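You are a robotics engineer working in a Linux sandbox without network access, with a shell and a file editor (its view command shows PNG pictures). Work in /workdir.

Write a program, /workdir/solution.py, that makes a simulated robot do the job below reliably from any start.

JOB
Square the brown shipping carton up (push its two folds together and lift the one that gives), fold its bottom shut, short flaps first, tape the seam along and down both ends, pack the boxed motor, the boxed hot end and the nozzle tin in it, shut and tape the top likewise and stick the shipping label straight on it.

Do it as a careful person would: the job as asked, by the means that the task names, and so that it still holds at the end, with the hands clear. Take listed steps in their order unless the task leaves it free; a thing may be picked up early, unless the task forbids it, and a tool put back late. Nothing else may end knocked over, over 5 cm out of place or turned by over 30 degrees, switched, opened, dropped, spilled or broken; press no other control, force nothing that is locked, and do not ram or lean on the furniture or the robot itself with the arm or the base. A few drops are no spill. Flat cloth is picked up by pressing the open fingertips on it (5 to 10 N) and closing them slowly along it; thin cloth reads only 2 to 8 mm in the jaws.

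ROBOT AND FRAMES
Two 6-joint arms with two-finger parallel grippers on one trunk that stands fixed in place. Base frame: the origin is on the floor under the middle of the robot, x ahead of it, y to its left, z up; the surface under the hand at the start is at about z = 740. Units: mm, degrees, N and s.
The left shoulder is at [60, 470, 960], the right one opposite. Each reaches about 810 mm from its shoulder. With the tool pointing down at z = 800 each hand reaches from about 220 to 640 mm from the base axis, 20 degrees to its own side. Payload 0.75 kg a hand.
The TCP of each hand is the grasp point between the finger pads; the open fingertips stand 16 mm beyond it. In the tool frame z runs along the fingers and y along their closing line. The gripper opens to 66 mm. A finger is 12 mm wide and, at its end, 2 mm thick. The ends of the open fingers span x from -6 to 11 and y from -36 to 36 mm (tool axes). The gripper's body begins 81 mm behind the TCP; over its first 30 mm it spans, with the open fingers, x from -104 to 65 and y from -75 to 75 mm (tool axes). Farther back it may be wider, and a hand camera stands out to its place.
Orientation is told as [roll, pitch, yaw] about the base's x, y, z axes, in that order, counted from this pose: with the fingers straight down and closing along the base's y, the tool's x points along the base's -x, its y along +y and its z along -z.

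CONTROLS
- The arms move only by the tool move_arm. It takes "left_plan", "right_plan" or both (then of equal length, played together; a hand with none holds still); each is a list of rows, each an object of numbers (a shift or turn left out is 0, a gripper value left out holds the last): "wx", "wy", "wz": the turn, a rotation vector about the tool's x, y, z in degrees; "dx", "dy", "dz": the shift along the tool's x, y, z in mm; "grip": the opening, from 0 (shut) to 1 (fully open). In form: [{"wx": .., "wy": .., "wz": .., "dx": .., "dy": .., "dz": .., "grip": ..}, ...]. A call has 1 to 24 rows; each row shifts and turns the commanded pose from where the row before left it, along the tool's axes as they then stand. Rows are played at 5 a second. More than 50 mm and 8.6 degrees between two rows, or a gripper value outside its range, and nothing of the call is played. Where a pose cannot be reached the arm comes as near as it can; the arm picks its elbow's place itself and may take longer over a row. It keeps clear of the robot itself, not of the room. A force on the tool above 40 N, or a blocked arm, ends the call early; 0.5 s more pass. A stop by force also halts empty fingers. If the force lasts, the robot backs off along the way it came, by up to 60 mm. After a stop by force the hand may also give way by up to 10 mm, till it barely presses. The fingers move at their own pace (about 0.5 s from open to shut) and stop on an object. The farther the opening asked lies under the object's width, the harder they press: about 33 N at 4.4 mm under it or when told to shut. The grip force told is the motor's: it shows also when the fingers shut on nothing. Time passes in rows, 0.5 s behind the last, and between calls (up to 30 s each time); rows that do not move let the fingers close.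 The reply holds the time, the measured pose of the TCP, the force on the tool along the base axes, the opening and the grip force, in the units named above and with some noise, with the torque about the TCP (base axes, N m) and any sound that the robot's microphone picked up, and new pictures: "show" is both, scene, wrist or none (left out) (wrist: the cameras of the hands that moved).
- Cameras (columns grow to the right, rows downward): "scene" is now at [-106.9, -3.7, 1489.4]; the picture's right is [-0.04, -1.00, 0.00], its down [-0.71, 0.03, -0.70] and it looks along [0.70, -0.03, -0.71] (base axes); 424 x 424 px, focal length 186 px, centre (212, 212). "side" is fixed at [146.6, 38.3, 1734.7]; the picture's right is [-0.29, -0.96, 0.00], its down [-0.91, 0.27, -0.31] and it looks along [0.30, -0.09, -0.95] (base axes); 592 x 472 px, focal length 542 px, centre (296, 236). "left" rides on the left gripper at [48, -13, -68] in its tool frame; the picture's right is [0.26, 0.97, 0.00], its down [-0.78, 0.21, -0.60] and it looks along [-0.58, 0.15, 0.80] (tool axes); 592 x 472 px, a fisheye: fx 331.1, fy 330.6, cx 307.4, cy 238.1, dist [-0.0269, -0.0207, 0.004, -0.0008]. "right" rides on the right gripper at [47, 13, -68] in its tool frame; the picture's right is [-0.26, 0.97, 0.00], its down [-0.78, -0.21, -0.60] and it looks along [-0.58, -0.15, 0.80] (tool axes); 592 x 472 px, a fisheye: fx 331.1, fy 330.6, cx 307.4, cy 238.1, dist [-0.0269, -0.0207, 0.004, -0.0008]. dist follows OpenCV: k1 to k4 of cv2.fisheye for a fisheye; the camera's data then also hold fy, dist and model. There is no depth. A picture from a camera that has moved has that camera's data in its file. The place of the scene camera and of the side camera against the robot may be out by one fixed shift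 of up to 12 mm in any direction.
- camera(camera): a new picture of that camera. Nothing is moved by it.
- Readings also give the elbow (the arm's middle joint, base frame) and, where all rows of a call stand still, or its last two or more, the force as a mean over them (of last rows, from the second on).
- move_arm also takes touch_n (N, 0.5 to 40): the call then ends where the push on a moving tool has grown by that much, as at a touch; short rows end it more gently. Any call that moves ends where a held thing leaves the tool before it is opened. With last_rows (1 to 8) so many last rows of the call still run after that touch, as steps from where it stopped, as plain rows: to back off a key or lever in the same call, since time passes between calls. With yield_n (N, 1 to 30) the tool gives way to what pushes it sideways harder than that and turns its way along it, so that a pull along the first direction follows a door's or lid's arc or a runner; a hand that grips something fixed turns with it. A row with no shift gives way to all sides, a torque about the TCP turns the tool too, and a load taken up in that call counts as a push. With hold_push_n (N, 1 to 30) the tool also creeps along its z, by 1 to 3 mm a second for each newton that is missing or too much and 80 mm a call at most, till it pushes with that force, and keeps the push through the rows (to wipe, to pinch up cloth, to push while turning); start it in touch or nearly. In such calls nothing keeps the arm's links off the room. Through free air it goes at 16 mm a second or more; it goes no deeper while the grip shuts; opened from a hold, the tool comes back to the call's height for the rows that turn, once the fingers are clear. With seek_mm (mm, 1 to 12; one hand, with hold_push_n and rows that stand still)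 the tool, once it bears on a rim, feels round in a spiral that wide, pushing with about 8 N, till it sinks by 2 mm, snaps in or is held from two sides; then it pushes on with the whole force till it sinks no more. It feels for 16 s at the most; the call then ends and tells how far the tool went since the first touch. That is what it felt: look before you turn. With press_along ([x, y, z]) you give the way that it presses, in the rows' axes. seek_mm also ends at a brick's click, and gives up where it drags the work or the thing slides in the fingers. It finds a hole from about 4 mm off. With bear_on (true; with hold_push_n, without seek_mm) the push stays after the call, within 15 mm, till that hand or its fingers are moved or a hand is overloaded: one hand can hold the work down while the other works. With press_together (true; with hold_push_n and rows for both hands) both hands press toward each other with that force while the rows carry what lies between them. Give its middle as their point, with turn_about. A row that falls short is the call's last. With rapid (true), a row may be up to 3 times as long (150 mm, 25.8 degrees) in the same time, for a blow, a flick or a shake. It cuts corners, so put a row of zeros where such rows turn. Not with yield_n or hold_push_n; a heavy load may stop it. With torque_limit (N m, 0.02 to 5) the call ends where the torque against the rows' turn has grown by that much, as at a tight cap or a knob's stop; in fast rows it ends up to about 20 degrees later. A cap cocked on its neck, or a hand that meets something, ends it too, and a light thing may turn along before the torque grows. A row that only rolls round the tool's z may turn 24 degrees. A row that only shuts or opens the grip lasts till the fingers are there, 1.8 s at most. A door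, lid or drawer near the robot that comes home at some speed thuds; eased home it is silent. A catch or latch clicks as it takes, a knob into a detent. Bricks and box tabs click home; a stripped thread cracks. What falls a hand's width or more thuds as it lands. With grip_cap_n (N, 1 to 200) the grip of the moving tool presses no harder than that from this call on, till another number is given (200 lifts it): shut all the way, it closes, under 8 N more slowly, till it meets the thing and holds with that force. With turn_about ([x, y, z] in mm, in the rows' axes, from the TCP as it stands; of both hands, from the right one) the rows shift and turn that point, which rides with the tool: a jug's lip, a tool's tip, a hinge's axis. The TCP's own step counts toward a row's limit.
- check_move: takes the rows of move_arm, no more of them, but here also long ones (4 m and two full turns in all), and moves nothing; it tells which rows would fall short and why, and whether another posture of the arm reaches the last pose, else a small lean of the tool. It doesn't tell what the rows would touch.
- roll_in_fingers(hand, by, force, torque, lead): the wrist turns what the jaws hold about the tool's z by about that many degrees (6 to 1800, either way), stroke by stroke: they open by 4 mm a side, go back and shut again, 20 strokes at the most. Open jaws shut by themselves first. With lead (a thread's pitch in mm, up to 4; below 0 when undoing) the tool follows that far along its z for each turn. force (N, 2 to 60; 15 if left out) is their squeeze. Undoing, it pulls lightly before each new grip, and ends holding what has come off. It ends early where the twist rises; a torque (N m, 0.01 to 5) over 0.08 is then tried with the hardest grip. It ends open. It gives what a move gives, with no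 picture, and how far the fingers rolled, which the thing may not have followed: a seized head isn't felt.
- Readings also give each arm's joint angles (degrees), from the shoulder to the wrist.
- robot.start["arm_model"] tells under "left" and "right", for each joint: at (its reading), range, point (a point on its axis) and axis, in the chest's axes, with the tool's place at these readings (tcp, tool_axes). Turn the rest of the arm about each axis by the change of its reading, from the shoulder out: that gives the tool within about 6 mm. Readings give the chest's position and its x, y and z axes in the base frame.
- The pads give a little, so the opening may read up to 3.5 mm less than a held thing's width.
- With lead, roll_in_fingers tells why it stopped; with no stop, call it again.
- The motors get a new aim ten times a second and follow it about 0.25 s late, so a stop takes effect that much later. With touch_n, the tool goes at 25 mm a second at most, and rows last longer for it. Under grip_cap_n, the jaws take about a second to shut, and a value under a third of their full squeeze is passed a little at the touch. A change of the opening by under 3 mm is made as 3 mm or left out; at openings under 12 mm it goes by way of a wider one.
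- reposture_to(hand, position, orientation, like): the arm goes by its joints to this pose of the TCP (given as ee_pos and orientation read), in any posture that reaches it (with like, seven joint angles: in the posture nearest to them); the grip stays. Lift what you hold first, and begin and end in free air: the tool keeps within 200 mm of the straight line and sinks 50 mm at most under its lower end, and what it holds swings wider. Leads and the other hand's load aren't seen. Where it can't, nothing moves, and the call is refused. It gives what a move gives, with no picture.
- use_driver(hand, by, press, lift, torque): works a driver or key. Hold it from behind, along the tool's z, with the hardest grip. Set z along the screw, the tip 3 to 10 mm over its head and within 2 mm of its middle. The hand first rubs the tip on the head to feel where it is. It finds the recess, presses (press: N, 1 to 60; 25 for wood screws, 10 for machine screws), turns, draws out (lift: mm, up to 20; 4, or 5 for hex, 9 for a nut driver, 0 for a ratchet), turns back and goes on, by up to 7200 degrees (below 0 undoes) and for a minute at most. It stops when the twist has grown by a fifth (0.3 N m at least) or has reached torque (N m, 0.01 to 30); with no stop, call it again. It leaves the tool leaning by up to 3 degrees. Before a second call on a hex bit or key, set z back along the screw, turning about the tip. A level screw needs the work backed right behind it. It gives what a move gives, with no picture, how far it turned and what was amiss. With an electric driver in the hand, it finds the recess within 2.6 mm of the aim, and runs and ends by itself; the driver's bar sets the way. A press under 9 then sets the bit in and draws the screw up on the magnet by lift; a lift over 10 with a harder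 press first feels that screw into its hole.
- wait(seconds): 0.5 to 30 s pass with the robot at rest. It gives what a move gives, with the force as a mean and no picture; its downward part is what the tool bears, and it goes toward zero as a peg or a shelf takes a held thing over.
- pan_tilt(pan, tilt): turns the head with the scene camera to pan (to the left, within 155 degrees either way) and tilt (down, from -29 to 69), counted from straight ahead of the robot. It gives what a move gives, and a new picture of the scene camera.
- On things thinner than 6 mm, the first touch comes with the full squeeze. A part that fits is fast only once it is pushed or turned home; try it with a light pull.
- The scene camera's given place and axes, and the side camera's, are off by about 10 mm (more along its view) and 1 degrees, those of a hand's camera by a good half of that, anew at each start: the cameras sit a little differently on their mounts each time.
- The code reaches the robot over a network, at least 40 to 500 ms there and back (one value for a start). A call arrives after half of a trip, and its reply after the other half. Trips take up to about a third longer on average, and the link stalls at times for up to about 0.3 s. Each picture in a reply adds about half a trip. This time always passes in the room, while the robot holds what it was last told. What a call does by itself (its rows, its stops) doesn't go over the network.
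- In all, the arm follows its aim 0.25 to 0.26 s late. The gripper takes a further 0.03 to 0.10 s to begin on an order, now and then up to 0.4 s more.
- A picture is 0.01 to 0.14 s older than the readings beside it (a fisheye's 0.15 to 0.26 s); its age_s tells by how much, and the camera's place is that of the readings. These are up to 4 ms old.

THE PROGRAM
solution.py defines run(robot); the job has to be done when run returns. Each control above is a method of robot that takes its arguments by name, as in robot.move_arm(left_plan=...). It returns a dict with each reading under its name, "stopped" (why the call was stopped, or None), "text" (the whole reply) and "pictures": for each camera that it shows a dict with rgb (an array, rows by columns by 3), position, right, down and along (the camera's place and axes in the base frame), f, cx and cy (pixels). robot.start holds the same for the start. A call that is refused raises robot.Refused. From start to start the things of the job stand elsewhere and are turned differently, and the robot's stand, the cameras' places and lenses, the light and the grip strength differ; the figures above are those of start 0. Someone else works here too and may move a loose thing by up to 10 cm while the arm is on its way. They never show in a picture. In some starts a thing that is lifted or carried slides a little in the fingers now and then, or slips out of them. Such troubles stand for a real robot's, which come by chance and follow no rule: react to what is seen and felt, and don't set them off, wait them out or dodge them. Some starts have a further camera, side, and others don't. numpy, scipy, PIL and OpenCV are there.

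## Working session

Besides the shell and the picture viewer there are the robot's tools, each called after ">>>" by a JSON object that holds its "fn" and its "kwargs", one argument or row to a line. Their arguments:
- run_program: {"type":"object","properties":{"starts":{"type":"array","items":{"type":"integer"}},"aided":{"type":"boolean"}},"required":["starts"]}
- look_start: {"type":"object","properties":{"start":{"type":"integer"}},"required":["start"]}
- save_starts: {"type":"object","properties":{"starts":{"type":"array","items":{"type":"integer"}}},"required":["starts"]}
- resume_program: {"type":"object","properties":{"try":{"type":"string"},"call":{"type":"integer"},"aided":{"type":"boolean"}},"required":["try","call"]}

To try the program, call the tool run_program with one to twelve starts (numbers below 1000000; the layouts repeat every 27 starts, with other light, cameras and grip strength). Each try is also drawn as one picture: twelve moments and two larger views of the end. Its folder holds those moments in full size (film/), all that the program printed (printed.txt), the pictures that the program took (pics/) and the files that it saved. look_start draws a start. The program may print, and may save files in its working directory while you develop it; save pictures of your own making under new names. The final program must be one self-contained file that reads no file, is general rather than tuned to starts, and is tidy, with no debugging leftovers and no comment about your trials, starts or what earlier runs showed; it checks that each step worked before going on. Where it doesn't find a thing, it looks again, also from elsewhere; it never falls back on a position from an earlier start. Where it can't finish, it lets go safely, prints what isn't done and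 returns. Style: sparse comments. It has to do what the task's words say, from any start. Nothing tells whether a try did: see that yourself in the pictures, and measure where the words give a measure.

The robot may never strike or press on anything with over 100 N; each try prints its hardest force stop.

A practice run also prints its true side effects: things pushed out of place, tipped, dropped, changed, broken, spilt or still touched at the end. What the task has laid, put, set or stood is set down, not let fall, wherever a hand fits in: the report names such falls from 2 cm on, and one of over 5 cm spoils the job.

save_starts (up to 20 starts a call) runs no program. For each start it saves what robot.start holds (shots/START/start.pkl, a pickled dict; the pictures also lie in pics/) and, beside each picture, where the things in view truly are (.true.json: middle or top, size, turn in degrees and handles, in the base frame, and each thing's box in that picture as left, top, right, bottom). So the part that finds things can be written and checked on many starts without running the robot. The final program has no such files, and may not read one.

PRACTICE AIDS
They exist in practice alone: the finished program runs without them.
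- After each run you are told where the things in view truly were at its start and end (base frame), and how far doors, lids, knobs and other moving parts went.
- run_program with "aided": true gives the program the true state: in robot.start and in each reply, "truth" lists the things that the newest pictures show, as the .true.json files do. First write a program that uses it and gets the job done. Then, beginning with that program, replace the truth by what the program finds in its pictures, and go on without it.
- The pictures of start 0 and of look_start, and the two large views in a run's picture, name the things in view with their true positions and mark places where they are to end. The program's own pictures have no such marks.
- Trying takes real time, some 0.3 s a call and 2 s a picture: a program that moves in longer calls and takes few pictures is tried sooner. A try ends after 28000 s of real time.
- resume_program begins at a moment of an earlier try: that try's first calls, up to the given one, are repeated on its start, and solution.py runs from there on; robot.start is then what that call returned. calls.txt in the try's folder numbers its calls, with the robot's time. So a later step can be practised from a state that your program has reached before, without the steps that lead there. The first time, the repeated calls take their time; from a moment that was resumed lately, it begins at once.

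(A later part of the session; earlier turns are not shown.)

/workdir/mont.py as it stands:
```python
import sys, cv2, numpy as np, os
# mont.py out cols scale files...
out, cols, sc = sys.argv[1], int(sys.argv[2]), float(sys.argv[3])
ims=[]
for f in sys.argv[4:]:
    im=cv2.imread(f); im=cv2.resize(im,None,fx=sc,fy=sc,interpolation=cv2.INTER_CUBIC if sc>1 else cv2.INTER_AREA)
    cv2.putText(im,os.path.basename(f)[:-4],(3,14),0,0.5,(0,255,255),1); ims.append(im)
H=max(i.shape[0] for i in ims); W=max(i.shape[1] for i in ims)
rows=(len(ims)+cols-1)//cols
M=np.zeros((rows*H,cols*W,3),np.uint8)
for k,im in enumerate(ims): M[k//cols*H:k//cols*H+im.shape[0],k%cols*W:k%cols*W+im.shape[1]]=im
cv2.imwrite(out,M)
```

View /workdir/v/a.jpg

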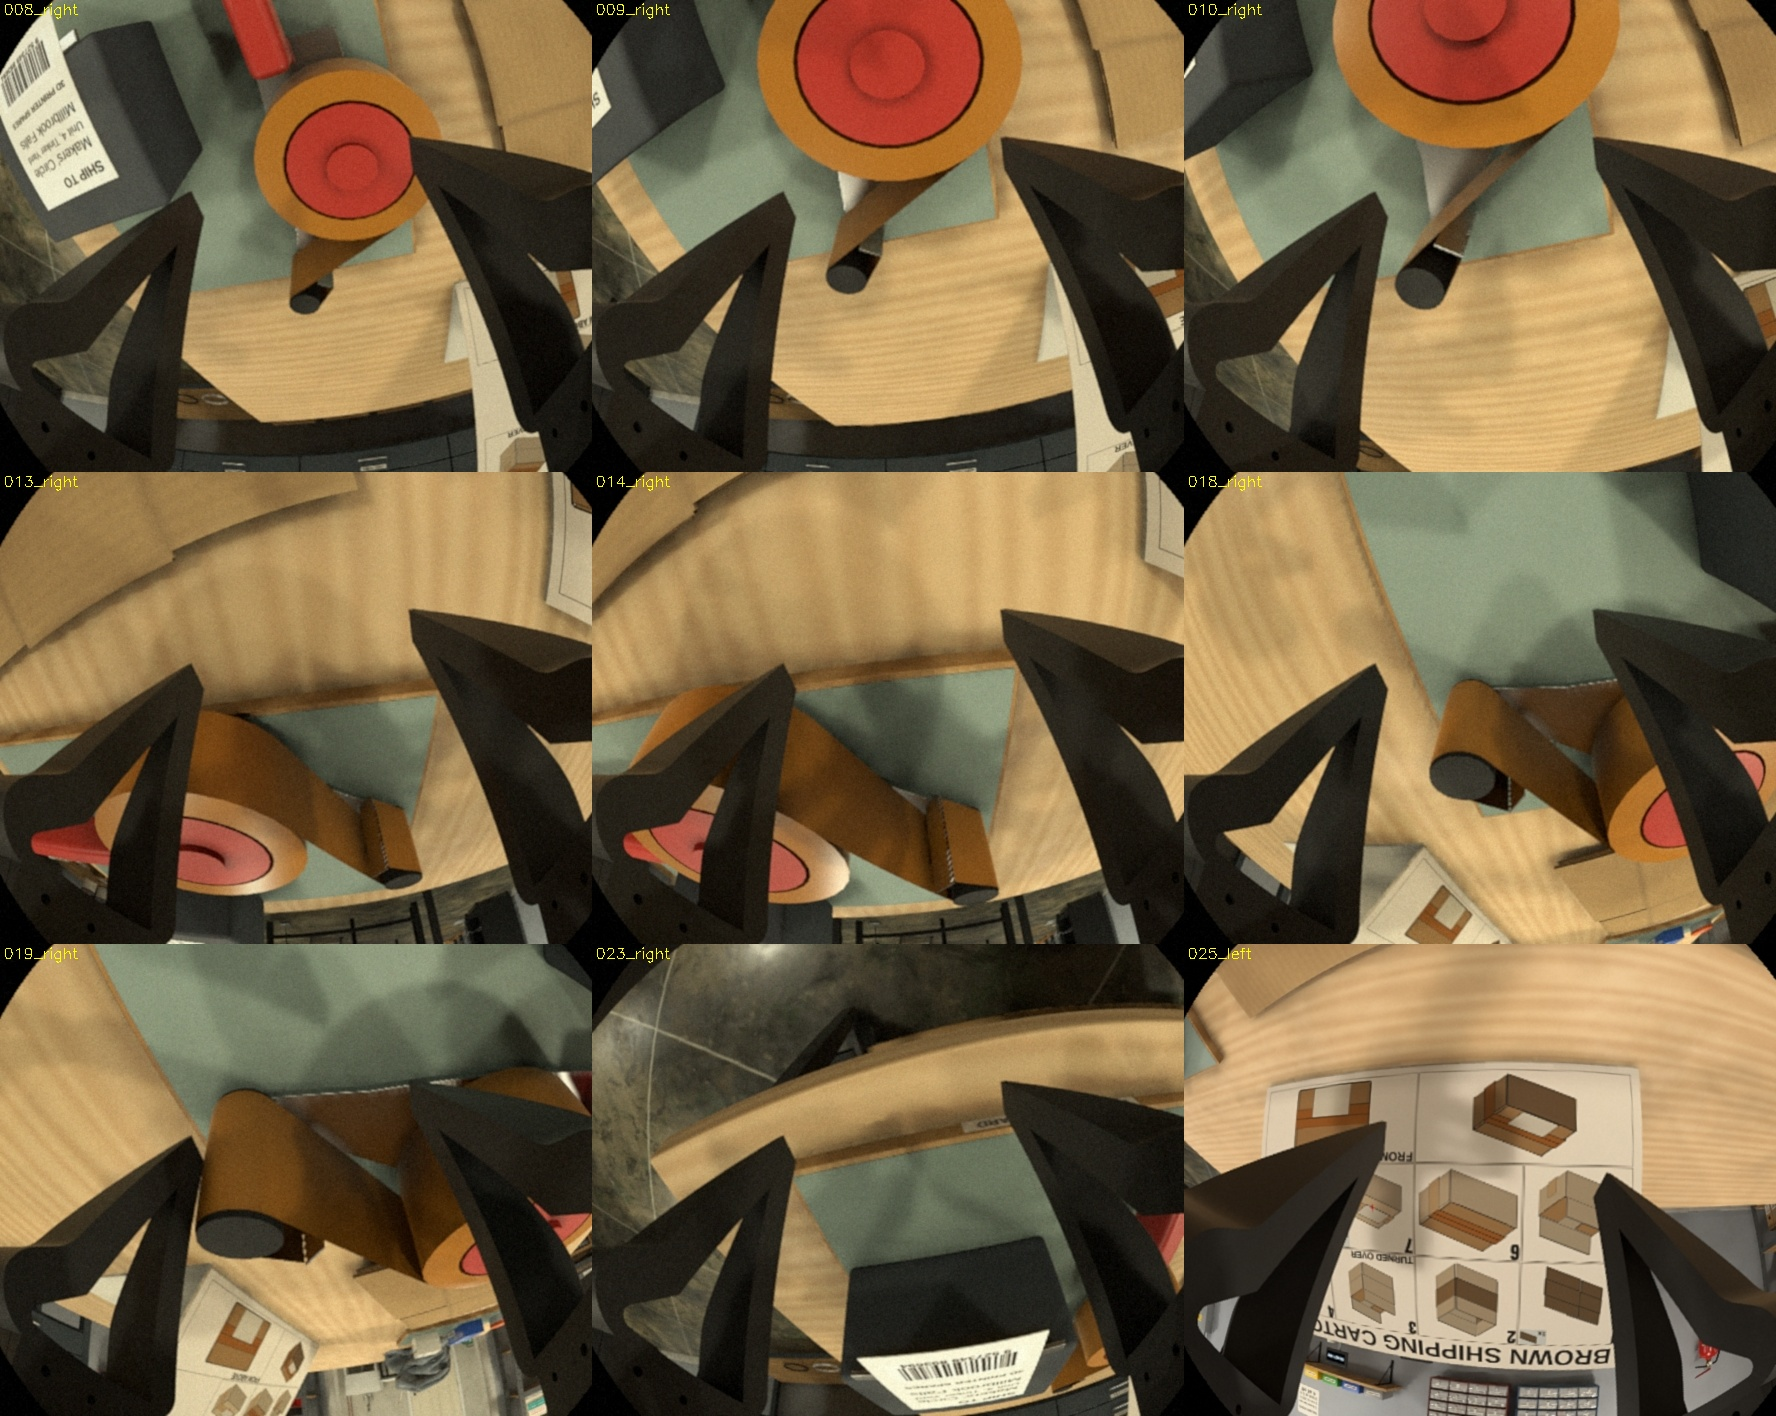

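```bash
cd /workdir; cat > src/kin.py <<'E'
import time

import cv2
import numpy as np
from scipy.optimize import least_squares
from scipy.spatial.transform import Rotation as Rot

X, Y, Z = np.eye(3)
R0 = np.diag([-1.0, 1.0, -1.0])
HANDS = ('left', 'right')
SIDE = {'left': 1.0, 'right': -1.0}


def A(*v):
    return np.array(v, float)


def norm(v):
    return float(np.linalg.norm(v))


def unit(v):
    return np.asarray(v, float) / norm(v)


def sin(a):
    return np.sin(np.radians(a))


def cos(a):
    return np.cos(np.radians(a))


def atan2(y, x):
    return np.degrees(np.arctan2(y, x))


def wrap(a, period=360.0):
    return (a + period / 2) % period - period / 2


def rot(axis, deg):
    return Rot.from_rotvec(unit(axis) * np.radians(deg)).as_matrix()


def rotvec(R):
    return np.degrees(Rot.from_matrix(R).as_rotvec())


def turned(w):
    return Rot.from_rotvec(np.radians(w)).as_matrix()


def frame(z, x):
    z = unit(z)
    x = unit(x - z * (x @ z))
    return np.column_stack([x, np.cross(z, x), z])


def heading(deg):
    return A(cos(deg), sin(deg), 0)


def aim(azimuth, tilt, roll=0.0):
    """Tool axes: fingers leaning by tilt from straight down toward azimuth, camera underneath at roll 0."""
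    return rot(Z, azimuth) @ rot(Y, -tilt) @ R0 @ rot(Z, roll)


def joints_for(hand, p, R, flip=False):
    """The six joint angles for a tool pose, or None out of reach."""
    s = SIDE[hand]
    w = p - 199.7 * R[:, 2] - A(60, 470 * s, 960)
    d = norm(w)
    if not 60 < d < 605:
        return None
    az = atan2(w[1], w[0])
    q2 = atan2(norm(w[:2]), w[2]) - np.degrees(np.arccos((305.85 ** 2 + d * d - 9e4) / (611.7 * d))) - 11.23
    q3 = 191.23 - np.degrees(np.arccos((305.85 ** 2 + 9e4 - d * d) / (600 * 305.85)))
    M = (rot(Z, az) @ rot(Y, q2 + q3)).T @ R
    k = -1.0 if flip else 1.0
    q5 = k * np.degrees(np.arccos(np.clip(M[2, 2], -1, 1)))
    q4 = atan2(k * M[1, 2], k * M[0, 2])
    q6 = atan2(k * M[2, 1], -k * M[2, 0])
    return A(-s * az, q2, q3, -s * q4, q5, -s * q6)
E
cat > src/bot1.py <<'E'


class Bot:
    def __init__(s, robot):
        s.r = robot
        s.last = robot.start
        s.cmd = {h: s.pose(h) for h in HANDS}
        s.n = 0

    def pose(s, h):
        return A(*s.last[h + '_ee_pos']), Rot.from_euler('xyz', s.last[h + '_orientation'], degrees=True).as_matrix() @ R0

    def force(s, h):
        return A(*s.last[h + '_contact_force'])

    def play(s, steps, step=30.0, turn=8.0, **kw):
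        """steps: list of {hand: (p, R[, grip])}; straight segments."""
        hands = [h for h in HANDS if any(h in t for t in steps)]
        cur = {h: s.cmd[h] for h in hands}
        rows = {h: [] for h in hands}
        ends = []
        for t in steps:
            goal = {h: (np.asarray(t[h][0], float), t[h][1]) if h in t else cur[h] for h in hands}
            w = {h: rotvec(cur[h][1].T @ goal[h][1]) for h in hands}
            n = int(np.ceil(max([t.get('n', 1)] + [max(norm(goal[h][0] - cur[h][0]) / t.get('step', step), norm(w[h]) / turn) for h in hands])))
            for i in range(n):
                e = {}
                for h in hands:
                    d = (goal[h][0] - cur[h][0]) / n
                    Rc = cur[h][1] @ turned(w[h] * i / n)
                    row = dict(zip(('dx', 'dy', 'dz', 'wx', 'wy', 'wz'), map(float, [*(Rc.T @ d), *(w[h] / n)])))
                    if h in t and len(t[h]) > 2:
                        row['grip'] = float(t[h][2])
                    rows[h].append(row)
                    e[h] = (cur[h][0] + d * (i + 1), Rc @ turned(w[h] / n))
                ends.append(e)
            cur = goal
        show = kw.pop('show', None)
        for i in range(0, len(ends), 24):
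            k = dict(kw)
            if show and i + 24 >= len(ends): k['show'] = show
            s.last = s.r.move_arm(**{h + '_plan': rows[h][i:i + 24] for h in hands}, **k)
            s.n += 1
            s.cmd.update(ends[min(i + 23, len(ends) - 1)])
            if s.last['stopped']:
                print('STOP', s.last['stopped'], s.last['text'].split('\n')[-1])
                s.report(hands)
                for h in hands: s.cmd[h] = s.pose(h)
                return False
        s.report(hands)
        return True

    def go(s, left=None, right=None, **kw):
        return s.play([{h: t for h, t in (('left', left), ('right', right)) if t is not None}], **kw)

    def grip(s, h, g, **kw):
        return s.play([{h: (*s.cmd[h], g)}], **kw)

    def settle(s, left=None, right=None, tol=1.5, n=3):
        T = {h: t for h, t in (('left', left), ('right', right)) if t is not None}
        for i in range(n):
            e = {h: t[0] - s.pose(h)[0] for h, t in T.items()}
            if max(norm(v) for v in e.values()) < tol: break
            s.go(**{h: (s.cmd[h][0] + 0.9 * e[h], s.cmd[h][1]) for h in T})

    def cam(s, c):
        s.n += 1
        r = s.r.camera(camera=c)
        if 'truth' in r: s.last['truth'] = r['truth']
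        return r['pictures'][c]

    def report(s, hands):
        f = lambda v, d=0: '[' + ' '.join(f'{x:.{d}f}' for x in v) + ']'
        for h in hands:
            p, R = s.pose(h)
            q = s.last[h + '_joint angles']
            print(f"#{s.n} {s.last['clock']} {h[0]} at{f(p)} e{f(p - s.cmd[h][0])}{f(rotvec(R @ s.cmd[h][1].T))} F{f(s.force(h))} q{f(q[:2] + q[3:])} w{s.last[h + '_gripper_width']}")


def truth(b):
    return {t['name'].replace('brown shipping carton', 'c').replace(' flap', ''): t for t in b.last.get('truth', [])}


def show_truth(b, names=()):
    T = truth(b)
    o = ' '.join(f"{''.join(w[0] for w in n.split()[1:])}={t['now']:.0f}" for n, t in sorted(T.items()) if 'now' in t)
    for n in ('c', 'c inside', *names):
        if n in T: o += f" | {n} {T[n].get('centre', T[n].get('top'))} y{T[n].get('yaw')} t{T[n].get('tilt')}"
    print('   T', o)
E
cat > t4.py <<'E'
exec(open('src/kin.py').read())
for h,p,o in [('left',[645.1, 104.5, 920.4],[-0.2, -30.9, -19.6]),('right',[342.7, -79.2, 994.3],[-0.8, 0.5, 0.3])]:
    print(joints_for(h,A(*p),Rot.from_euler('xyz',o,degrees=True).as_matrix()@R0).round(1))
print(joints_for('right',A(588,-346,801),rot(Z,90)@rot(Y,-20)@R0).round(1))
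for h,p,R in [('left',A(428,225,760),aim(-83,20)),('left',A(440,130,770),aim(-83,50)),('right',A(475,-175,760),aim(97,20)),('right',A(465,-100,880),aim(97,20)),('right',A(465,-50,880),aim(97,40))]:
    print(h,joints_for(h,p,R).round())
E
python3 t4.py
cat src/kin.py src/bot1.py - > solution.py <<'E'

def run(robot):
    t0=time.time()
    b = Bot(robot)
    T = truth(b); yaw = T['c inside']['yaw']
    u = heading(yaw); v = heading(yaw+90)
    c = A(*T['c inside']['top']) + 44.5*v; c[2]=740
    Lf = c - 110*u; piv = c + 110*u; Rf = piv + 150*u
    RL = aim(yaw, 15); RR = aim(yaw+180, 25)
    tip = lambda p,R: (p-16*R[:,2], R)
    b.go(left=tip(Lf-22*u+90*Z,RL), right=tip(Rf+22*u+110*Z,RR), step=45)
    b.go(left=tip(Lf-22*u+15*Z,RL), right=tip(Rf+22*u+15*Z,RR), show='wrist')
    for z in (10,5,0,-5):
        b.go(left=tip(Lf-22*u+z*Z,RL), right=tip(Rf+22*u+z*Z,RR))
    for d in (14,8,4,0,-4,-8):
        b.go(left=tip(Lf-d*u+0*Z,RL), right=tip(Rf+d*u+0*Z,RR)); show_truth(b)
    b.cam('side'); b.cam('left'); b.cam('right')
    for a in (5,10,15,20,30,40,50,60,70,80,90):
        sh = 90*(1-cos(a)); k=min(1,a/80)
        RL = aim(yaw, 15+35*k*k)
        b.go(left=tip(Lf+(sh+4)*u+15*k*k*Z,RL), right=tip(piv+(sh+150*cos(a)-4+20*min(1,a/30))*u+(150*sin(a)-20*min(1,a/30))*Z,RR)); show_truth(b)
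    b.cam('side'); b.cam('scene'); b.cam('left')
    p,R=b.cmd['right']
    for d in (10,20,40,70):
        b.go(right=(p+d*u,R)); show_truth(b)
    for i in range(3):
        b.last=robot.wait(seconds=3); show_truth(b)
    print(time.time()-t0)
E
```

```text
[34.1 62.4 18.9 -7.7 68.7 15.3]
[54.1 26.2 65.6 -0.1 89.2 53.8]
[  6.   47.3  68.5  22.3  63.8 -93.9]
left [ 26.  33. 108.  33.  32. -84.]
left [  28.   41.  106.   90.   39. -134.]
right [ 28.  43.  86.  26.  46. -86.]
right [ 36.  37.  72.  20.  63. -69.]
right [ 35.  40.  74.  44.  54. -85.]
```

>>> {"fn": "run_program", "kwargs": {
  "starts": [0],
  "aided": true
}}

```text
start 0: the program ran to its end; ended at 35 s after 36 calls; force stops 0; side effects: none; picture: runs/005_start0/film.png
truly, at the start (base frame, mm): brown shipping carton middle [442.0, 99.0, 742.0], turned -83.0 degrees; boxed motor middle [524.0, 314.0, 775.0], turned -95.0 degrees; brown shipping carton inside top [398.0, 94.0, 818.0], turned -83.0 degrees; boxed hot end middle [433.0, 330.0, 769.0], turned -104.0 degrees; nozzle tin middle [344.0, 342.0, 766.0], turned -100.0 degrees; shipping label middle [396.0, -428.0, 829.0], turned -93.0 degrees; brown shipping carton back bottom flap middle [373.0, -61.0, 751.0], turned to 0.0 degrees (shut 90.0, open 0.0); brown shipping carton back wall middle [461.0, -50.0, 751.0], turned to 178.0 degrees (shut 90.0, open 0.0); brown shipping carton front bottom flap middle [354.0, 88.0, 742.0], turned to 0.0 degrees (shut 90.0, open 0.0); brown shipping carton left bottom flap middle [354.0, 123.0, 748.0], turned to 0.0 degrees (shut 90.0, open 0.0); brown shipping carton back top flap middle [550.0, -38.0, 751.0], turned to 0.0 degrees (shut 90.0, open 0.0); red tape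 gun middle [466.0, -283.0, 783.0], turned -1.0 degrees; order board middle [435.0, 330.0, 747.0], turned -100.0 degrees; brown shipping carton left wall middle [438.0, 134.0, 748.0], turned to 2.0 degrees (shut 90.0, open 0.0); brown shipping carton front top flap middle [531.0, 110.0, 742.0], turned to 0.0 degrees (shut 90.0, open 0.0); brown shipping carton left top flap middle [522.0, 145.0, 748.0], turned to 0.0 degrees (shut 90.0, open 0.0)
truly, at the end (base frame, mm): brown shipping carton middle [449.0, 65.0, 742.0], turned -89.0 degrees; boxed motor middle [524.0, 314.0, 775.0], turned -95.0 degrees; brown shipping carton inside top [405.0, 65.0, 818.0], turned -89.0 degrees; boxed hot end middle [433.0, 330.0, 769.0], turned -104.0 degrees; nozzle tin middle [344.0, 342.0, 766.0], turned -100.0 degrees; shipping label middle [396.0, -428.0, 829.0], turned -93.0 degrees; brown shipping carton left wall middle [449.0, 100.0, 748.0], turned to 2.0 degrees (shut 90.0, open 0.0); brown shipping carton left bottom flap middle [364.0, 99.0, 748.0], turned to 0.0 degrees (shut 90.0, open 0.0); brown shipping carton left top flap middle [534.0, 102.0, 748.0], turned to 0.0 degrees (shut 90.0, open 0.0); brown shipping carton front bottom flap middle [361.0, 64.0, 742.0], turned to 0.0 degrees (shut 90.0, open 0.0); brown shipping carton front top flap middle [538.0, 67.0, 742.0], turned to 0.0 degrees (shut 90.0, open 0.0); red tape gun middle [466.0, -282.0, 783.0], turned -1.0 degrees; brown shipping carton right wall middle [452.0, -120.0, 744.0], turned to 2.0 degrees (shut 90.0, open 0.0); brown shipping carton right top flap middle [537.0, -118.0, 744.0], turned to -0.0 degrees (shut 90.0, open 0.0); brown shipping carton back wall middle [452.0, -85.0, 751.0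], turned to 178.0 degrees (shut 90.0, open 0.0); brown shipping carton back top flap middle [541.0, -83.0, 751.0], turned to 0.0 degrees (shut 90.0, open 0.0)
truly, parts that move: brown shipping carton back bottom flap turns from 90 (shut) to 0 (open) degrees: 0 at the start, 0 to 0 on the way, 0 at the end; brown shipping carton back wall turns from 90 (shut) to 0 (open) degrees: 178 at the start, 178 to 178 on the way, 178 at the end; brown shipping carton front bottom flap turns from 90 (shut) to 0 (open) degrees: 0 at the start, 0 to 0 on the way, 0 at the end; brown shipping carton left bottom flap turns from 90 (shut) to 0 (open) degrees: 0 at the start, 0 to 0 on the way, 0 at the end; brown shipping carton back top flap turns from 90 (shut) to 0 (open) degrees: 0 at the start, 0 to 0 on the way, 0 at the end; brown shipping carton left wall turns from 90 (shut) to 0 (open) degrees: 2 at the start, 2 to 2 on the way, 2 at the end; brown shipping carton front top flap turns from 90 (shut) to 0 (open) degrees: 0 at the start, 0 to 0 on the way, 0 at the end; brown shipping carton left top flap turns from 90 (shut) to 0 (open) degrees: 0 at the start, 0 to 0 on the way, 0 at the end
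F[0 -0 2] q[28 36 106 62 31 -109] w66.1
#23 18.8 r at[470 -152 851] e[-3 -1 -13][-0 1 0] F[-1 0 -6] q[29 35 83 28 57 -82] w66.1
   T bt=0 bw=178 fb=0 ft=0 lb=0 lt=0 lw=2 rb=-0 rw=2 | c [449.0, 65.0, 742.0] y-89.0 t0 | c inside [405.0, 65.0, 818.0] y-89.0 tNone
#24 19.7 l at[439 154 770] e[4 -2 6][0 -1 -0] F[2 -0 3] q[27 38 107 77 34 -123] w66.1
#24 19.7 r at[470 -143 863] e[-2 -1 -13][-0 1 0] F[-1 -1 -6] q[30 35 81 28 59 -80] w66.1
   T bb=0 bt=0 bw=178 fb=0 ft=0 lb=0 lt=0 lw=2 rb=-0 rw=2 | c [449.0, 65.0, 742.0] y-89.0 t0 | c inside [405.0, 65.0, 818.0] y-89.0 tNone
#25 20.7 l at[439 141 770] e[3 -2 4][0 -1 -0] F[0 -0 3] q[26 40 107 91 39 -136] w66.1
#25 20.7 r at[469 -134 871] e[-2 -1 -12][-0 1 0] F[-0 -0 -6] q[31 35 79 27 60 -78] w66.1
   T bb=0 bt=0 bw=178 fb=0 ft=0 lb=0 lt=0 lw=2 rb=-0 rw=2 | c [449.0, 65.0, 742.0] y-89.0 t0 | c inside [405.0, 65.0, 818.0] y-89.0 tNone
#26 21.5 l at[437 128 768] e[-2 0 3][0 -0 -0] F[-6 3 4] q[28 41 106 91 39 -135] w66.1
#26 21.5 r at[468 -123 878] e[-1 -2 -6][-0 1 0] F[-4 -2 -3] q[32 35 78 27 60 -77] w66.1
   T bb=0 bt=0 bw=178 fb=0 ft=0 lb=0 lt=0 lw=2 rb=-0 rw=2 | c [449.0, 65.0, 742.0] y-89.0 t0 | c inside [405.0, 65.0, 818.0] y-89.0 tNone
#30 22.5 r at[472 -131 877] e[2 0 -8][-0 1 0] F[11 6 -1] q[31 35 78 27 60 -78] w66.1
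   T bb=0 bt=0 bw=178 fb=0 ft=0 lb=0 lt=0 lw=2 rb=-0 rw=2 | c [449.0, 65.0, 742.0] y-89.0 t0 | c inside [405.0, 65.0, 818.0] y-89.0 tNone
#31 23.2 r at[472 -141 876] e[-0 1 -8][-0 1 0] F[12 8 -2] q[30 34 80 27 60 -79] w66.1
   T bb=0 bt=0 bw=178 fb=0 ft=0 lb=0 lt=0 lw=2 rb=-0 rw=2 | c [449.0, 65.0, 742.0] y-89.0 t0 | c inside [405.0, 65.0, 818.0] y-89.0 tNone
#32 24.0 r at[475 -161 876] e[1 0 -9][-0 1 0] F[12 6 -3] q[28 32 82 27 60 -82] w66.1
   T bt=0 bw=178 fb=0 ft=0 lb=0 lt=0 lw=2 rb=-0 rw=2 | c [449.0, 65.0, 742.0] y-89.0 t0 | c inside [405.0, 65.0, 818.0] y-89.0 tNone
#33 24.8 r at[481 -192 877] e[3 -1 -7][0 1 -0] F[10 4 -3] q[24 31 85 28 60 -86] w66.1
   T bt=0 bw=178 fb=0 ft=0 lb=0 lt=0 lw=2 rb=-0 rw=2 | c [449.0, 65.0, 742.0] y-89.0 t0 | c inside [405.0, 65.0, 818.0] y-89.0 tNone
   T bt=0 bw=178 fb=0 ft=0 lb=0 lt=0 lw=2 rb=-0 rw=2 | c [449.0, 65.0, 742.0] y-89.0 t0 | c inside [405.0, 65.0, 818.0] y-89.0 tNone
   T bt=0 bw=178 fb=0 ft=0 lb=0 lt=0 lw=2 rb=-0 rw=2 | c [449.0, 65.0, 742.0] y-89.0 t0 | c inside [405.0, 65.0, 818.0] y-89.0 tNone
   T bt=0 bw=178 fb=0 ft=0 lb=0 lt=0 lw=2 rb=-0 rw=2 | c [449.0, 65.0, 742.0] y-89.0 t0 | c inside [405.0, 65.0, 818.0] y-89.0 tNone
41.19195342063904
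```

```bash
cd /workdir; D=$(ls -d runs/* | tail -1); echo $D; cut -c1-200 $D/printed.txt | head -60; python3 mont.py v/a.jpg 3 1 $(ls $D/pics/*.png | grep -v 000_)
```

```text
runs/005_start0
#1 3.2 l at[426 234 849] e[-0 -1 4][-0 -0 -0] F[-3 1 3] q[27 21 106 17 47 -67] w66.1
#1 3.2 r at[475 -186 866] e[-2 1 2][0 -0 -0] F[-10 -4 -0] q[25 31 87 29 57 -87] w66.1
#2 4.5 l at[430 232 775] e[4 -3 5][-0 -0 -0] F[2 -1 3] q[27 30 107 22 36 -73] w66.1
#2 4.5 r at[479 -184 776] e[2 3 7][1 -1 0] F[1 0 3] q[25 41 89 34 47 -95] w66.1
#3 5.3 l at[429 232 770] e[4 -3 5][-0 -0 -0] F[2 -0 4] q[27 31 107 22 35 -74] w66.1
#3 5.3 r at[478 -184 770] e[1 3 6][1 -0 0] F[-1 -1 4] q[25 42 89 34 46 -96] w66.1
#4 6.1 l at[428 232 766] e[3 -2 5][-0 -0 -0] F[2 -1 3] q[27 32 107 23 34 -74] w66.1
#4 6.1 r at[479 -183 769] e[2 4 10][1 -1 -0] F[-8 -4 13] q[25 42 89 35 46 -96] w66.1
#5 7.0 l at[428 232 760] e[3 -2 5][-0 -0 -0] F[2 -0 6] q[27 32 107 23 34 -75] w66.1
#5 7.0 r at[480 -179 770] e[3 8 15][1 -1 -0] F[-9 -3 18] q[26 42 88 35 46 -96] w66.1
#6 7.8 l at[429 232 760] e[3 -2 10][-1 -0 0] F[-3 2 14] q[27 32 107 24 33 -75] w65.0
#6 7.8 r at[480 -175 769] e[3 12 20][1 -1 -0] F[-7 -1 20] q[26 42 88 35 46 -95] w66.1
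#7 8.6 l at[429 231 760] e[3 5 5][-0 -0 1] F[-10 7 9] q[27 33 107 22 34 -73] w65.5
#7 8.6 r at[481 -174 769] e[4 5 15][1 -0 -1] F[-11 -5 17] q[26 42 88 35 46 -94] w66.1
   T bb=0 bt=0 bw=178 lb=0 lt=0 lw=2 rb=-0 rw=2 | c [443.0, 100.0, 742.0] y-83.0 t0 | c inside [399.0, 95.0, 818.0] y-83.0 tNone
#8 9.3 l at[432 229 760] e[5 9 5][-0 -0 2] F[-11 11 13] q[28 33 106 22 34 -71] w65.2
#8 9.3 r at[482 -174 769] e[6 -1 14][1 -0 -2] F[-13 -8 18] q[26 43 87 35 46 -93] w66.1
   T bb=0 bt=0 bw=178 lb=0 lt=0 lw=2 rb=-0 rw=2 | c [443.0, 100.0, 742.0] y-83.0 t0 | c inside [399.0, 95.0, 818.0] y-83.0 tNone
#9 10.1 l at[435 226 760] e[7 10 5][-0 -0 2] F[-8 9 8] q[28 33 105 22 34 -71] w65.8
#9 10.1 r at[482 -171 769] e[7 -2 14][1 -0 -2] F[-11 -8 17] q[26 43 87 34 46 -92] w66.1
   T bt=0 bw=178 ft=0 lb=0 lt=0 lw=2 rb=-0 rw=2 | c [444.0, 103.0, 742.0] y-84.0 t0 | c inside [400.0, 98.0, 818.0] y-84.0 tNone
#10 10.8 l at[436 222 760] e[8 9 5][-0 -0 2] F[-9 8 8] q[28 34 104 21 34 -70] w65.8
#10 10.8 r at[483 -170 768] e[8 -4 14][1 -0 -2] F[-10 -8 16] q[26 43 86 34 46 -92] w66.1
   T bt=0 bw=178 ft=0 lb=0 lt=0 lw=2 rb=-0 rw=2 | c [444.0, 104.0, 742.0] y-84.0 t0 | c inside [400.0, 100.0, 818.0] y-84.0 tNone
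#11 11.6 l at[438 218 760] e[9 9 5][-0 -1 1] F[-6 8 7] q[29 34 104 21 34 -70] w66.1
#11 11.6 r at[484 -170 767] e[10 -8 13][1 -0 -2] F[-14 -12 16] q[26 43 86 34 46 -92] w66.1
   T bt=0 bw=178 ft=0 lb=0 lt=0 lw=2 rb=-0 rw=2 | c [445.0, 104.0, 743.0] y-86.0 t0 | c inside [401.0, 100.0, 819.0] y-86.0 tNone
#12 12.3 l at[439 218 760] e[10 13 5][0 -1 1] F[-7 10 7] q[29 34 103 21 35 -70] w66.1
#12 12.3 r at[484 -170 767] e[11 -12 12][0 -0 -2] F[-14 -13 18] q[26 43 86 34 46 -91] w66.1
   T bt=0 bw=178 fb=0 lb=0 lt=0 lw=2 rb=-0 rw=2 | c [446.0, 103.0, 742.0] y-86.0 t0 | c inside [402.0, 100.0, 819.0] y-86.0 tNone
#16 13.4 l at[439 217 760] e[10 8 5][0 -1 1] F[-0 4 8] q[29 34 103 21 35 -70] w66.1
#16 13.4 r at[483 -170 767] e[9 -6 3][0 -0 -1] F[7 0 5] q[26 43 86 34 46 -92] w66.1
   T bt=0 bw=178 fb=0 lb=0 lt=0 lw=2 rb=-0 rw=2 | c [446.0, 102.0, 742.0] y-86.0 t0 | c inside [401.0, 99.0, 819.0] y-86.0 tNone
#17 14.2 l at[437 214 761] e[8 6 5][0 -0 1] F[-2 5 6] q[29 34 103 22 35 -70] w66.1
#17 14.2 r at[480 -173 768] e[5 -6 -6][0 0 -0] F[10 2 -4] q[26 43 86 33 47 -92] w66.1
   T bt=0 bw=178 ft=0 lb=0 lt=0 lw=2 rb=-0 rw=2 | c [445.0, 99.0, 743.0] y-86.0 t1 | c inside [401.0, 95.0, 819.0] y-86.0 tNone
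#18 14.9 l at[434 207 761] e[5 1 5][0 -0 0] F[-1 2 6] q[30 34 103 23 34 -71] w66.1
#18 14.9 r at[475 -171 775] e[0 -2 -8][-0 1 -0] F[8 4 -7] q[27 42 87 33 48 -92] w66.1
   T bt=0 bw=178 fb=0 lb=0 lt=0 lw=2 rb=-0 rw=2 | c [445.0, 92.0, 742.0] y-86.0 t0 | c inside [401.0, 89.0, 819.0] y-86.0 tNone
#19 15.7 l at[434 204 761] e[4 -0 5][-0 -0 0] F[2 -1 3] q[30 34 103 25 34 -73] w66.1
#19 15.7 r at[475 -171 784] e[-0 0 -8][0 1 0] F[10 5 -5] q[27 41 87 33 49 -91] w66.1
   T bb=0 bt=0 bw=178 lb=0 lt=0 lw=2 rb=-0 rw=2 | c [445.0, 88.0, 742.0] y-86.0 t0 | c inside [401.0, 85.0, 818.0] y-86.0 tNone
#20 16.4 l at[434 196 762] e[4 -2 5][-0 -0 -0] F[2 -1 4] q[29 34 104 30 33 -78] w66.1
#20 16.4 r at[474 -172 799] e[-2 1 -11][0 1 0] F[6 3 -6] q[27 39 87 32 51 -90] w66.1
   T bb=0 bt=0 bw=178 lb=0 lt=0 lw=2 rb=-0 rw=2 | c [446.0, 78.0, 742.0] y-87.0 t0 | c inside [401.0, 76.0, 818.0] y-87.0 tNone
#21 17.2 l at[435 189 764] e[4 -1 5][-0 -0 -0] F[2 0 5] q[29 35 104 38 32 -85] w66.1
#21 17.2 r at[472 -170 819] e[-2 -3 -12][-0 1 0] F[1 -0 -5] q[27 37 86 30 53 -88] w66.1
   T bt=0 bw=178 fb=0 lb=0 lt=0 lw=2 rb=-0 rw=2 | c [449.0, 73.0, 742.0] y-88.0 t0 | c inside [404.0, 72.0, 819.0] y-88.0 tNone
#22 18.0 l at[436 179 765] e[4 -1 5][-0 -1 -0] F[1 0 3] q[28 35 106 50 31 -97] w66.1
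#22 18.0 r at[470 -161 837] e[-4 -1 -13][-0 2 0] F[-0 -0 -6] q[28 36 85 29 55 -85] w66.1
   T bb=0 bt=0 bw=178 fb=0 lb=0 lt=0 lw=2 rb=-0 rw=2 | c [449.0, 66.0, 742.0] y-89.0 t0 | c inside [405.0, 66.0, 818.0] y-89.0 tNone
#23 18.8 l at[438 167 767] e[5 -2 5][0 -1 -1] F[0 -0 2] q[28 36 106 62 31 -109] w66.1
#23 18.8 r at[470 -152 851] e[-3 -1 -13][-0 1 0] F[-1 0 -6] q[29 35 83 28 57 -82] w66.1
   T bt=0 bw=178 fb=0 ft=0 lb=0 lt=0 lw=2 rb=-0 rw=2 | c [449.0, 65.0, 742.0] y-89.0 t0 | c inside [405.0, 65.0, 818.0] y-89.0 tNone
#24 19.7 l at[439 154 770] e[4 -2 6][0 -1 -0] F[2 -0 3] q[27 38 107 77 34 -123] w66.1
#24 19.7 r at[470 -143 863] e[-2 -1 -13][-0 1 0] F[-1 -1 -6] q[30 35 81 28 59 -80] w66.1
   T bb=0 bt=0 bw=178 fb=0 ft=0 lb=0 lt=0 lw=2 rb=-0 rw=2 | c [449.0, 65.0, 742.0] y-89.0 t0 | c inside [405.0, 65.0, 818.0] y-89.0 tNone
#25 20.7 l at[439 141 770] e[3 -2 4][0 -1 -0] F[0 -0 3] q[26 40 107 91 39 -136] w66.1
#25 20.7 r at[469 -134 871] e[-2 -1 -12][-0 1 0] F[-0 -0 -6] q[31 35 79 27 60 -78] w66.1
   T bb=0 bt=0 bw=178 fb=0 ft=0 lb=0 lt=0 lw=2 rb=-0 rw=2 | c [449.0, 65.0, 742.0] y-89.0 t0 | c inside [405.0, 65.0, 818.0] y-89.0 tNone
```

View /workdir/v/a.jpg

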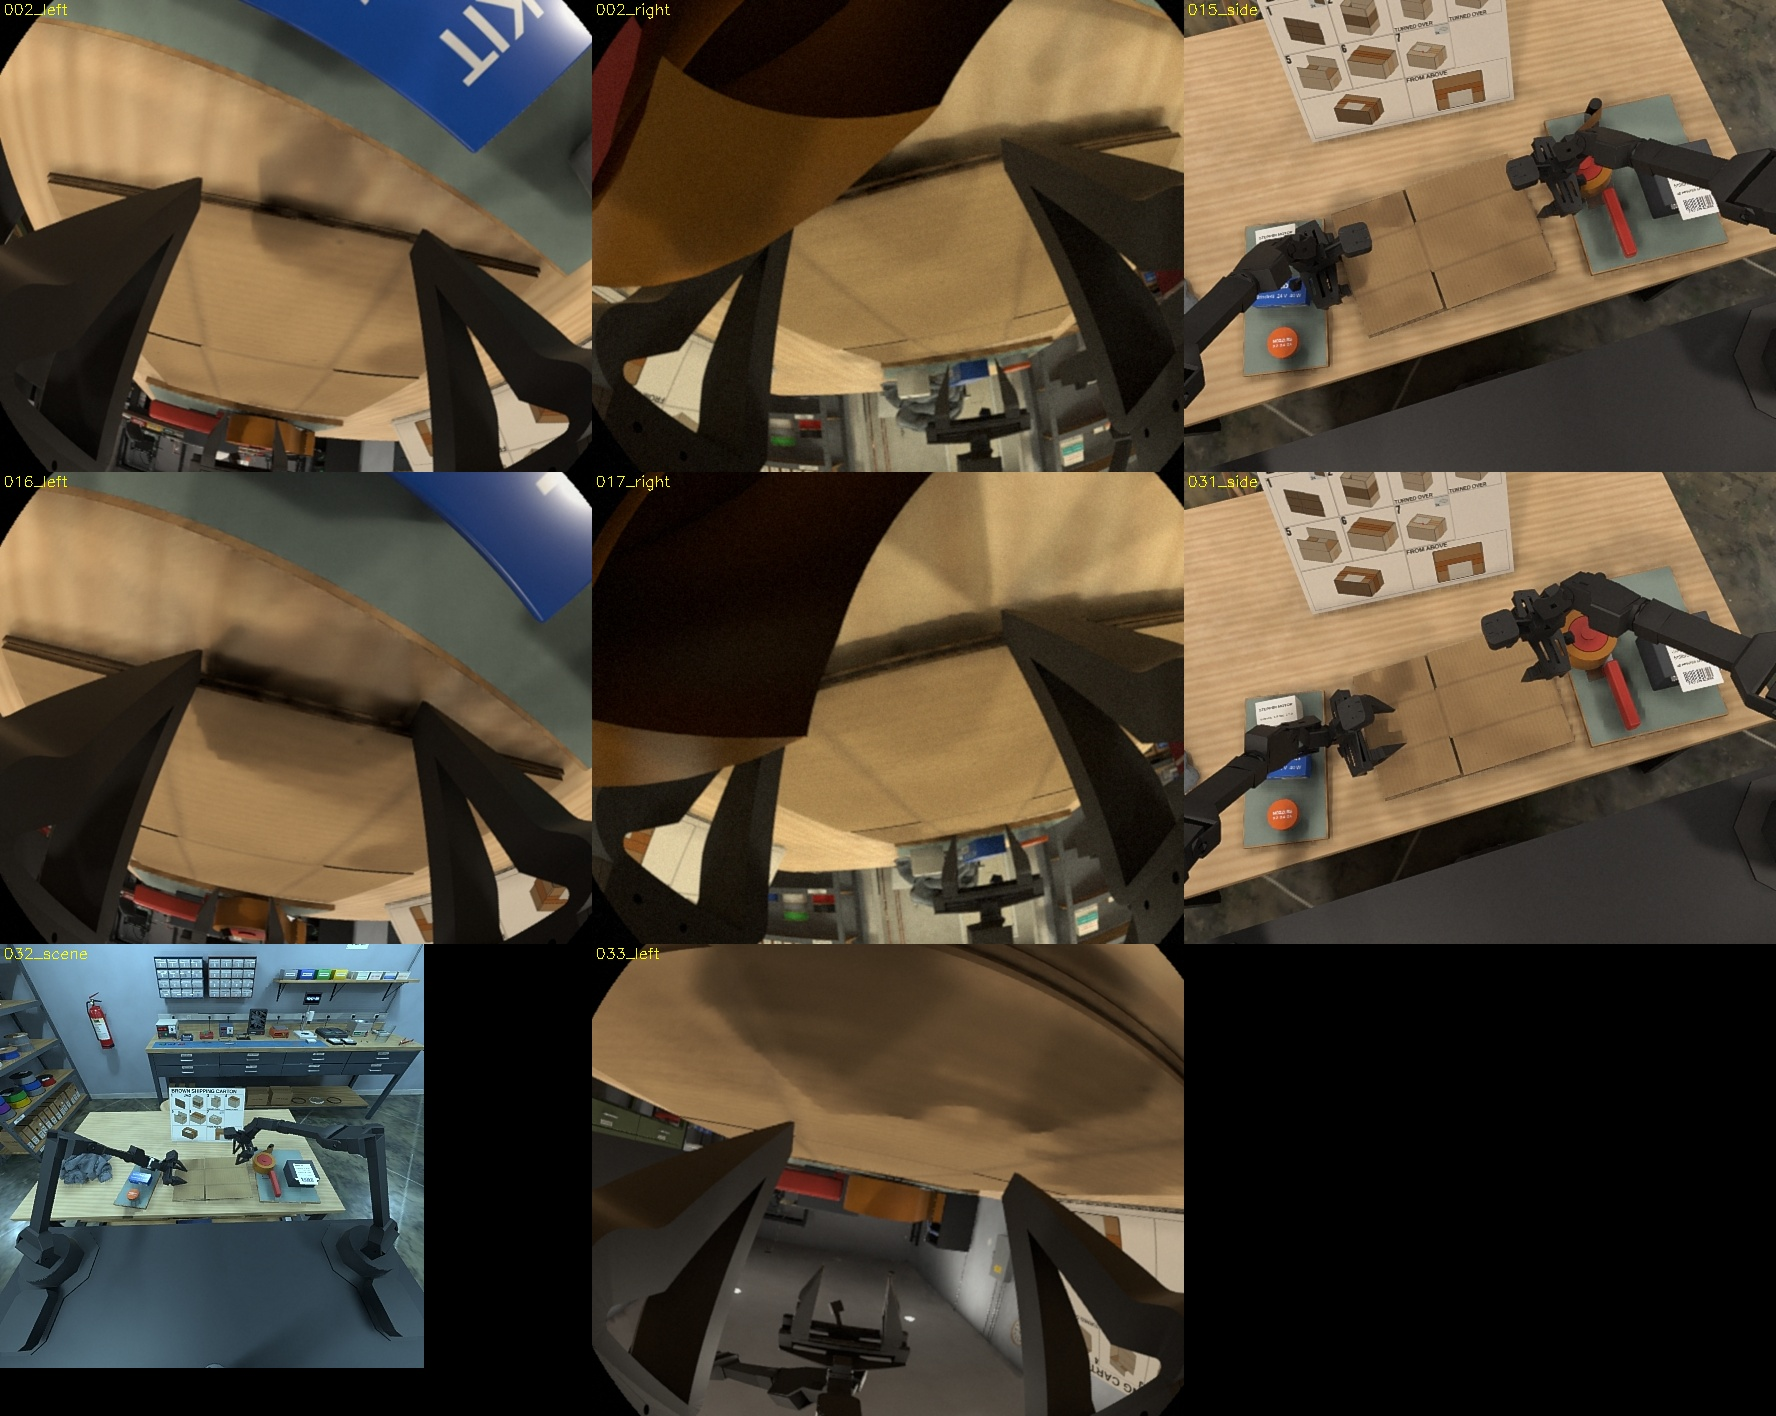

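```bash
cd /workdir; cat src/kin.py src/bot1.py - > solution.py <<'E'

def run(robot):
    t0=time.time()
    b = Bot(robot); rep=b.report; b.report=lambda h:None
    T = truth(b); yaw = T['c inside']['yaw']
    u = heading(yaw); v = heading(yaw+90)
    c = A(*T['c inside']['top']) + 44.5*v; c[2]=740
    Lf = c - 110*u; piv = c + 110*u; Rf = piv + 150*u
    RL = aim(yaw, 15); RR = aim(yaw+180, 25)
    tip = lambda p,R: (p-16*R[:,2], R)
    b.go(left=tip(Lf-22*u+90*Z,RL), right=tip(Rf+22*u+110*Z,RR), step=45)
    b.go(left=tip(Lf-22*u+0*Z,RL), right=tip(Rf+22*u+6*Z,RR))
    b.go(left=tip(Lf+8*u+0*Z,RL), right=tip(Rf-8*u+7*Z,RR),step=8); show_truth(b)
    b.report=lambda h:rep(h[-1:])
    for a in (4,8,12,16,20,30,40,50,60,70,80,90):
        sh = 90*(1-cos(a)); k=min(1,a/80); m=np.clip((a-15)/40,0,1)
        RL = aim(yaw, 15+35*k*k)
        b.go(left=tip(Lf+(sh+8-8*m)*u+10*k*k*Z,RL), right=tip(piv+(sh+150*cos(a)-8+10*m)*u+(10+150*sin(a)-20*m)*Z,RR)); show_truth(b)
    b.cam('side'); b.cam('scene'); b.cam('left')
    p,R=b.cmd['right']
    for d in (10,20,40,70):
        b.go(right=(p+d*u,R)); show_truth(b)
    for i in range(3):
        b.last=robot.wait(seconds=3); show_truth(b)
    print(' '*1500)
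E
```

```text
(no output)
```

>>> {"fn": "run_program", "kwargs": {
  "starts": [0],
  "aided": true
}}

```text
start 0: the program ran to its end; ended at 29 s after 25 calls; force stops 0; side effects: carton is still touched; carton right is still touched; carton back is still touched; carton left is still touched; picture: runs/006_start0/film.png
truly, at the start (base frame, mm): brown shipping carton middle [442.0, 99.0, 742.0], turned -83.0 degrees; boxed motor middle [524.0, 314.0, 775.0], turned -95.0 degrees; brown shipping carton inside top [398.0, 94.0, 818.0], turned -83.0 degrees; boxed hot end middle [433.0, 330.0, 769.0], turned -104.0 degrees; nozzle tin middle [344.0, 342.0, 766.0], turned -100.0 degrees; shipping label middle [396.0, -428.0, 829.0], turned -93.0 degrees; brown shipping carton back bottom flap middle [373.0, -61.0, 751.0], turned to 0.0 degrees (shut 90.0, open 0.0); brown shipping carton back wall middle [461.0, -50.0, 751.0], turned to 178.0 degrees (shut 90.0, open 0.0); brown shipping carton front bottom flap middle [354.0, 88.0, 742.0], turned to 0.0 degrees (shut 90.0, open 0.0); brown shipping carton left bottom flap middle [354.0, 123.0, 748.0], turned to 0.0 degrees (shut 90.0, open 0.0); brown shipping carton back top flap middle [550.0, -38.0, 751.0], turned to 0.0 degrees (shut 90.0, open 0.0); red tape gun middle [466.0, -283.0, 783.0], turned -1.0 degrees; order board middle [435.0, 330.0, 747.0], turned -100.0 degrees; brown shipping carton left wall middle [438.0, 134.0, 748.0], turned to 2.0 degrees (shut 90.0, open 0.0); brown shipping carton front top flap middle [531.0, 110.0, 742.0], turned to 0.0 degrees (shut 90.0, open 0.0); brown shipping carton left top flap middle [522.0, 145.0, 748.0], turned to 0.0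 degrees (shut 90.0, open 0.0)
truly, at the end (base frame, mm): brown shipping carton middle [456.0, 12.0, 749.0], turned -87.0 degrees; boxed motor middle [524.0, 314.0, 775.0], turned -95.0 degrees; boxed hot end middle [433.0, 330.0, 769.0], turned -104.0 degrees; nozzle tin middle [344.0, 342.0, 766.0], turned -100.0 degrees; shipping label middle [396.0, -428.0, 829.0], turned -93.0 degrees; brown shipping carton left wall middle [452.0, 85.0, 824.0], turned to 63.3 degrees (shut 90.0, open 0.0); brown shipping carton right wall middle [463.0, -137.0, 807.0], turned to 63.3 degrees (shut 90.0, open 0.0); brown shipping carton left top flap middle [536.0, 90.0, 824.0], turned to 0.0 degrees (shut 90.0, open 0.0); brown shipping carton right top flap middle [548.0, -133.0, 807.0], turned to -0.0 degrees (shut 90.0, open 0.0); brown shipping carton left bottom flap middle [367.0, 81.0, 824.0], turned to 0.0 degrees (shut 90.0, open 0.0); brown shipping carton back wall middle [460.0, -64.0, 882.0], turned to 116.7 degrees (shut 90.0, open 0.0); brown shipping carton right bottom flap middle [379.0, -142.0, 807.0], turned to -0.0 degrees (shut 90.0, open 0.0); brown shipping carton back top flap middle [548.0, -59.0, 882.0], turned to 0.0 degrees (shut 90.0, open 0.0); red tape gun middle [466.0, -283.0, 783.0], turned -1.0 degrees; brown shipping carton front top flap middle [544.0, 17.0, 749.0], turned to 0.5 degrees (shut 90.0, open 0.0); brown shipping carton back bottom flap middle [371.0, -69.0, 882.0], turned to 0.0 degrees (shut 90.0, open 0.0)
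truly, parts that move: brown shipping carton back bottom flap turns from 90 (shut) to 0 (open) degrees: 0 at the start, 0 to 0 on the way, 0 at the end; brown shipping carton back wall turns from 90 (shut) to 0 (open) degrees: 178 at the start, 94.1 to 178 on the way, 116.7 at the end; brown shipping carton front bottom flap turns from 90 (shut) to 0 (open) degrees: 0 at the start, 0 to 0.3 on the way, 0.3 at the end; brown shipping carton left bottom flap turns from 90 (shut) to 0 (open) degrees: 0 at the start, 0 to 0 on the way, 0 at the end; brown shipping carton back top flap turns from 90 (shut) to 0 (open) degrees: 0 at the start, 0 to 0 on the way, 0 at the end; brown shipping carton left wall turns from 90 (shut) to 0 (open) degrees: 2 at the start, 2 to 85.9 on the way, 63.3 at the end; brown shipping carton front top flap turns from 90 (shut) to 0 (open) degrees: 0 at the start, 0 to 0.5 on the way, 0.5 at the end; brown shipping carton left top flap turns from 90 (shut) to 0 (open) degrees: 0 at the start, 0 to 0 on the way, 0 at the end
76] w65.8
   T bb=0 bt=0 bw=99 fb=0 ft=0 lb=-0 lt=0 lw=81 rb=-0 rw=81 | c [460.0, 23.0, 749.0] y-89.0 t4 | c inside [415.0, 17.0, 826.0] y-89.0 tNone
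#21 17.9 r at[484 -156 901] e[12 -8 7][1 -1 -1] F[9 -0 10] q[28 31 79 27 62 -80] w65.8
   T bb=0 bt=0 bw=108 fb=0 ft=0 lb=-0 lt=0 lw=72 rb=-0 rw=72 | c [458.0, 22.0, 749.0] y-88.0 t4 | c inside [413.0, 15.0, 825.0] y-88.0 tNone
#22 18.6 r at[484 -184 890] e[8 -7 -4][0 0 -1] F[11 1 2] q[25 30 83 27 62 -84] w66.1
   T bt=0 bw=117 fb=0 ft=0 lb=0 lt=0 lw=63 rb=-0 rw=63 | c [456.0, 14.0, 749.0] y-87.0 t4 | c inside [411.0, 6.0, 826.0] y-87.0 tNone
   T bb=0 bt=0 bw=117 ft=0 lb=0 lt=0 lw=63 rb=-0 rw=63 | c [456.0, 13.0, 749.0] y-87.0 t4 | c inside [411.0, 6.0, 826.0] y-87.0 tNone
   T bb=0 bt=0 bw=117 ft=0 lb=0 lt=0 lw=63 rb=-0 rw=63 | c [456.0, 13.0, 749.0] y-87.0 t4 | c inside [411.0, 5.0, 826.0] y-87.0 tNone
   T bb=0 bt=0 bw=117 ft=0 lb=0 lt=0 lw=63 rb=-0 rw=63 | c [456.0, 12.0, 749.0] y-87.0 t4 | c inside [411.0, 5.0, 826.0] y-87.0 tNone
```

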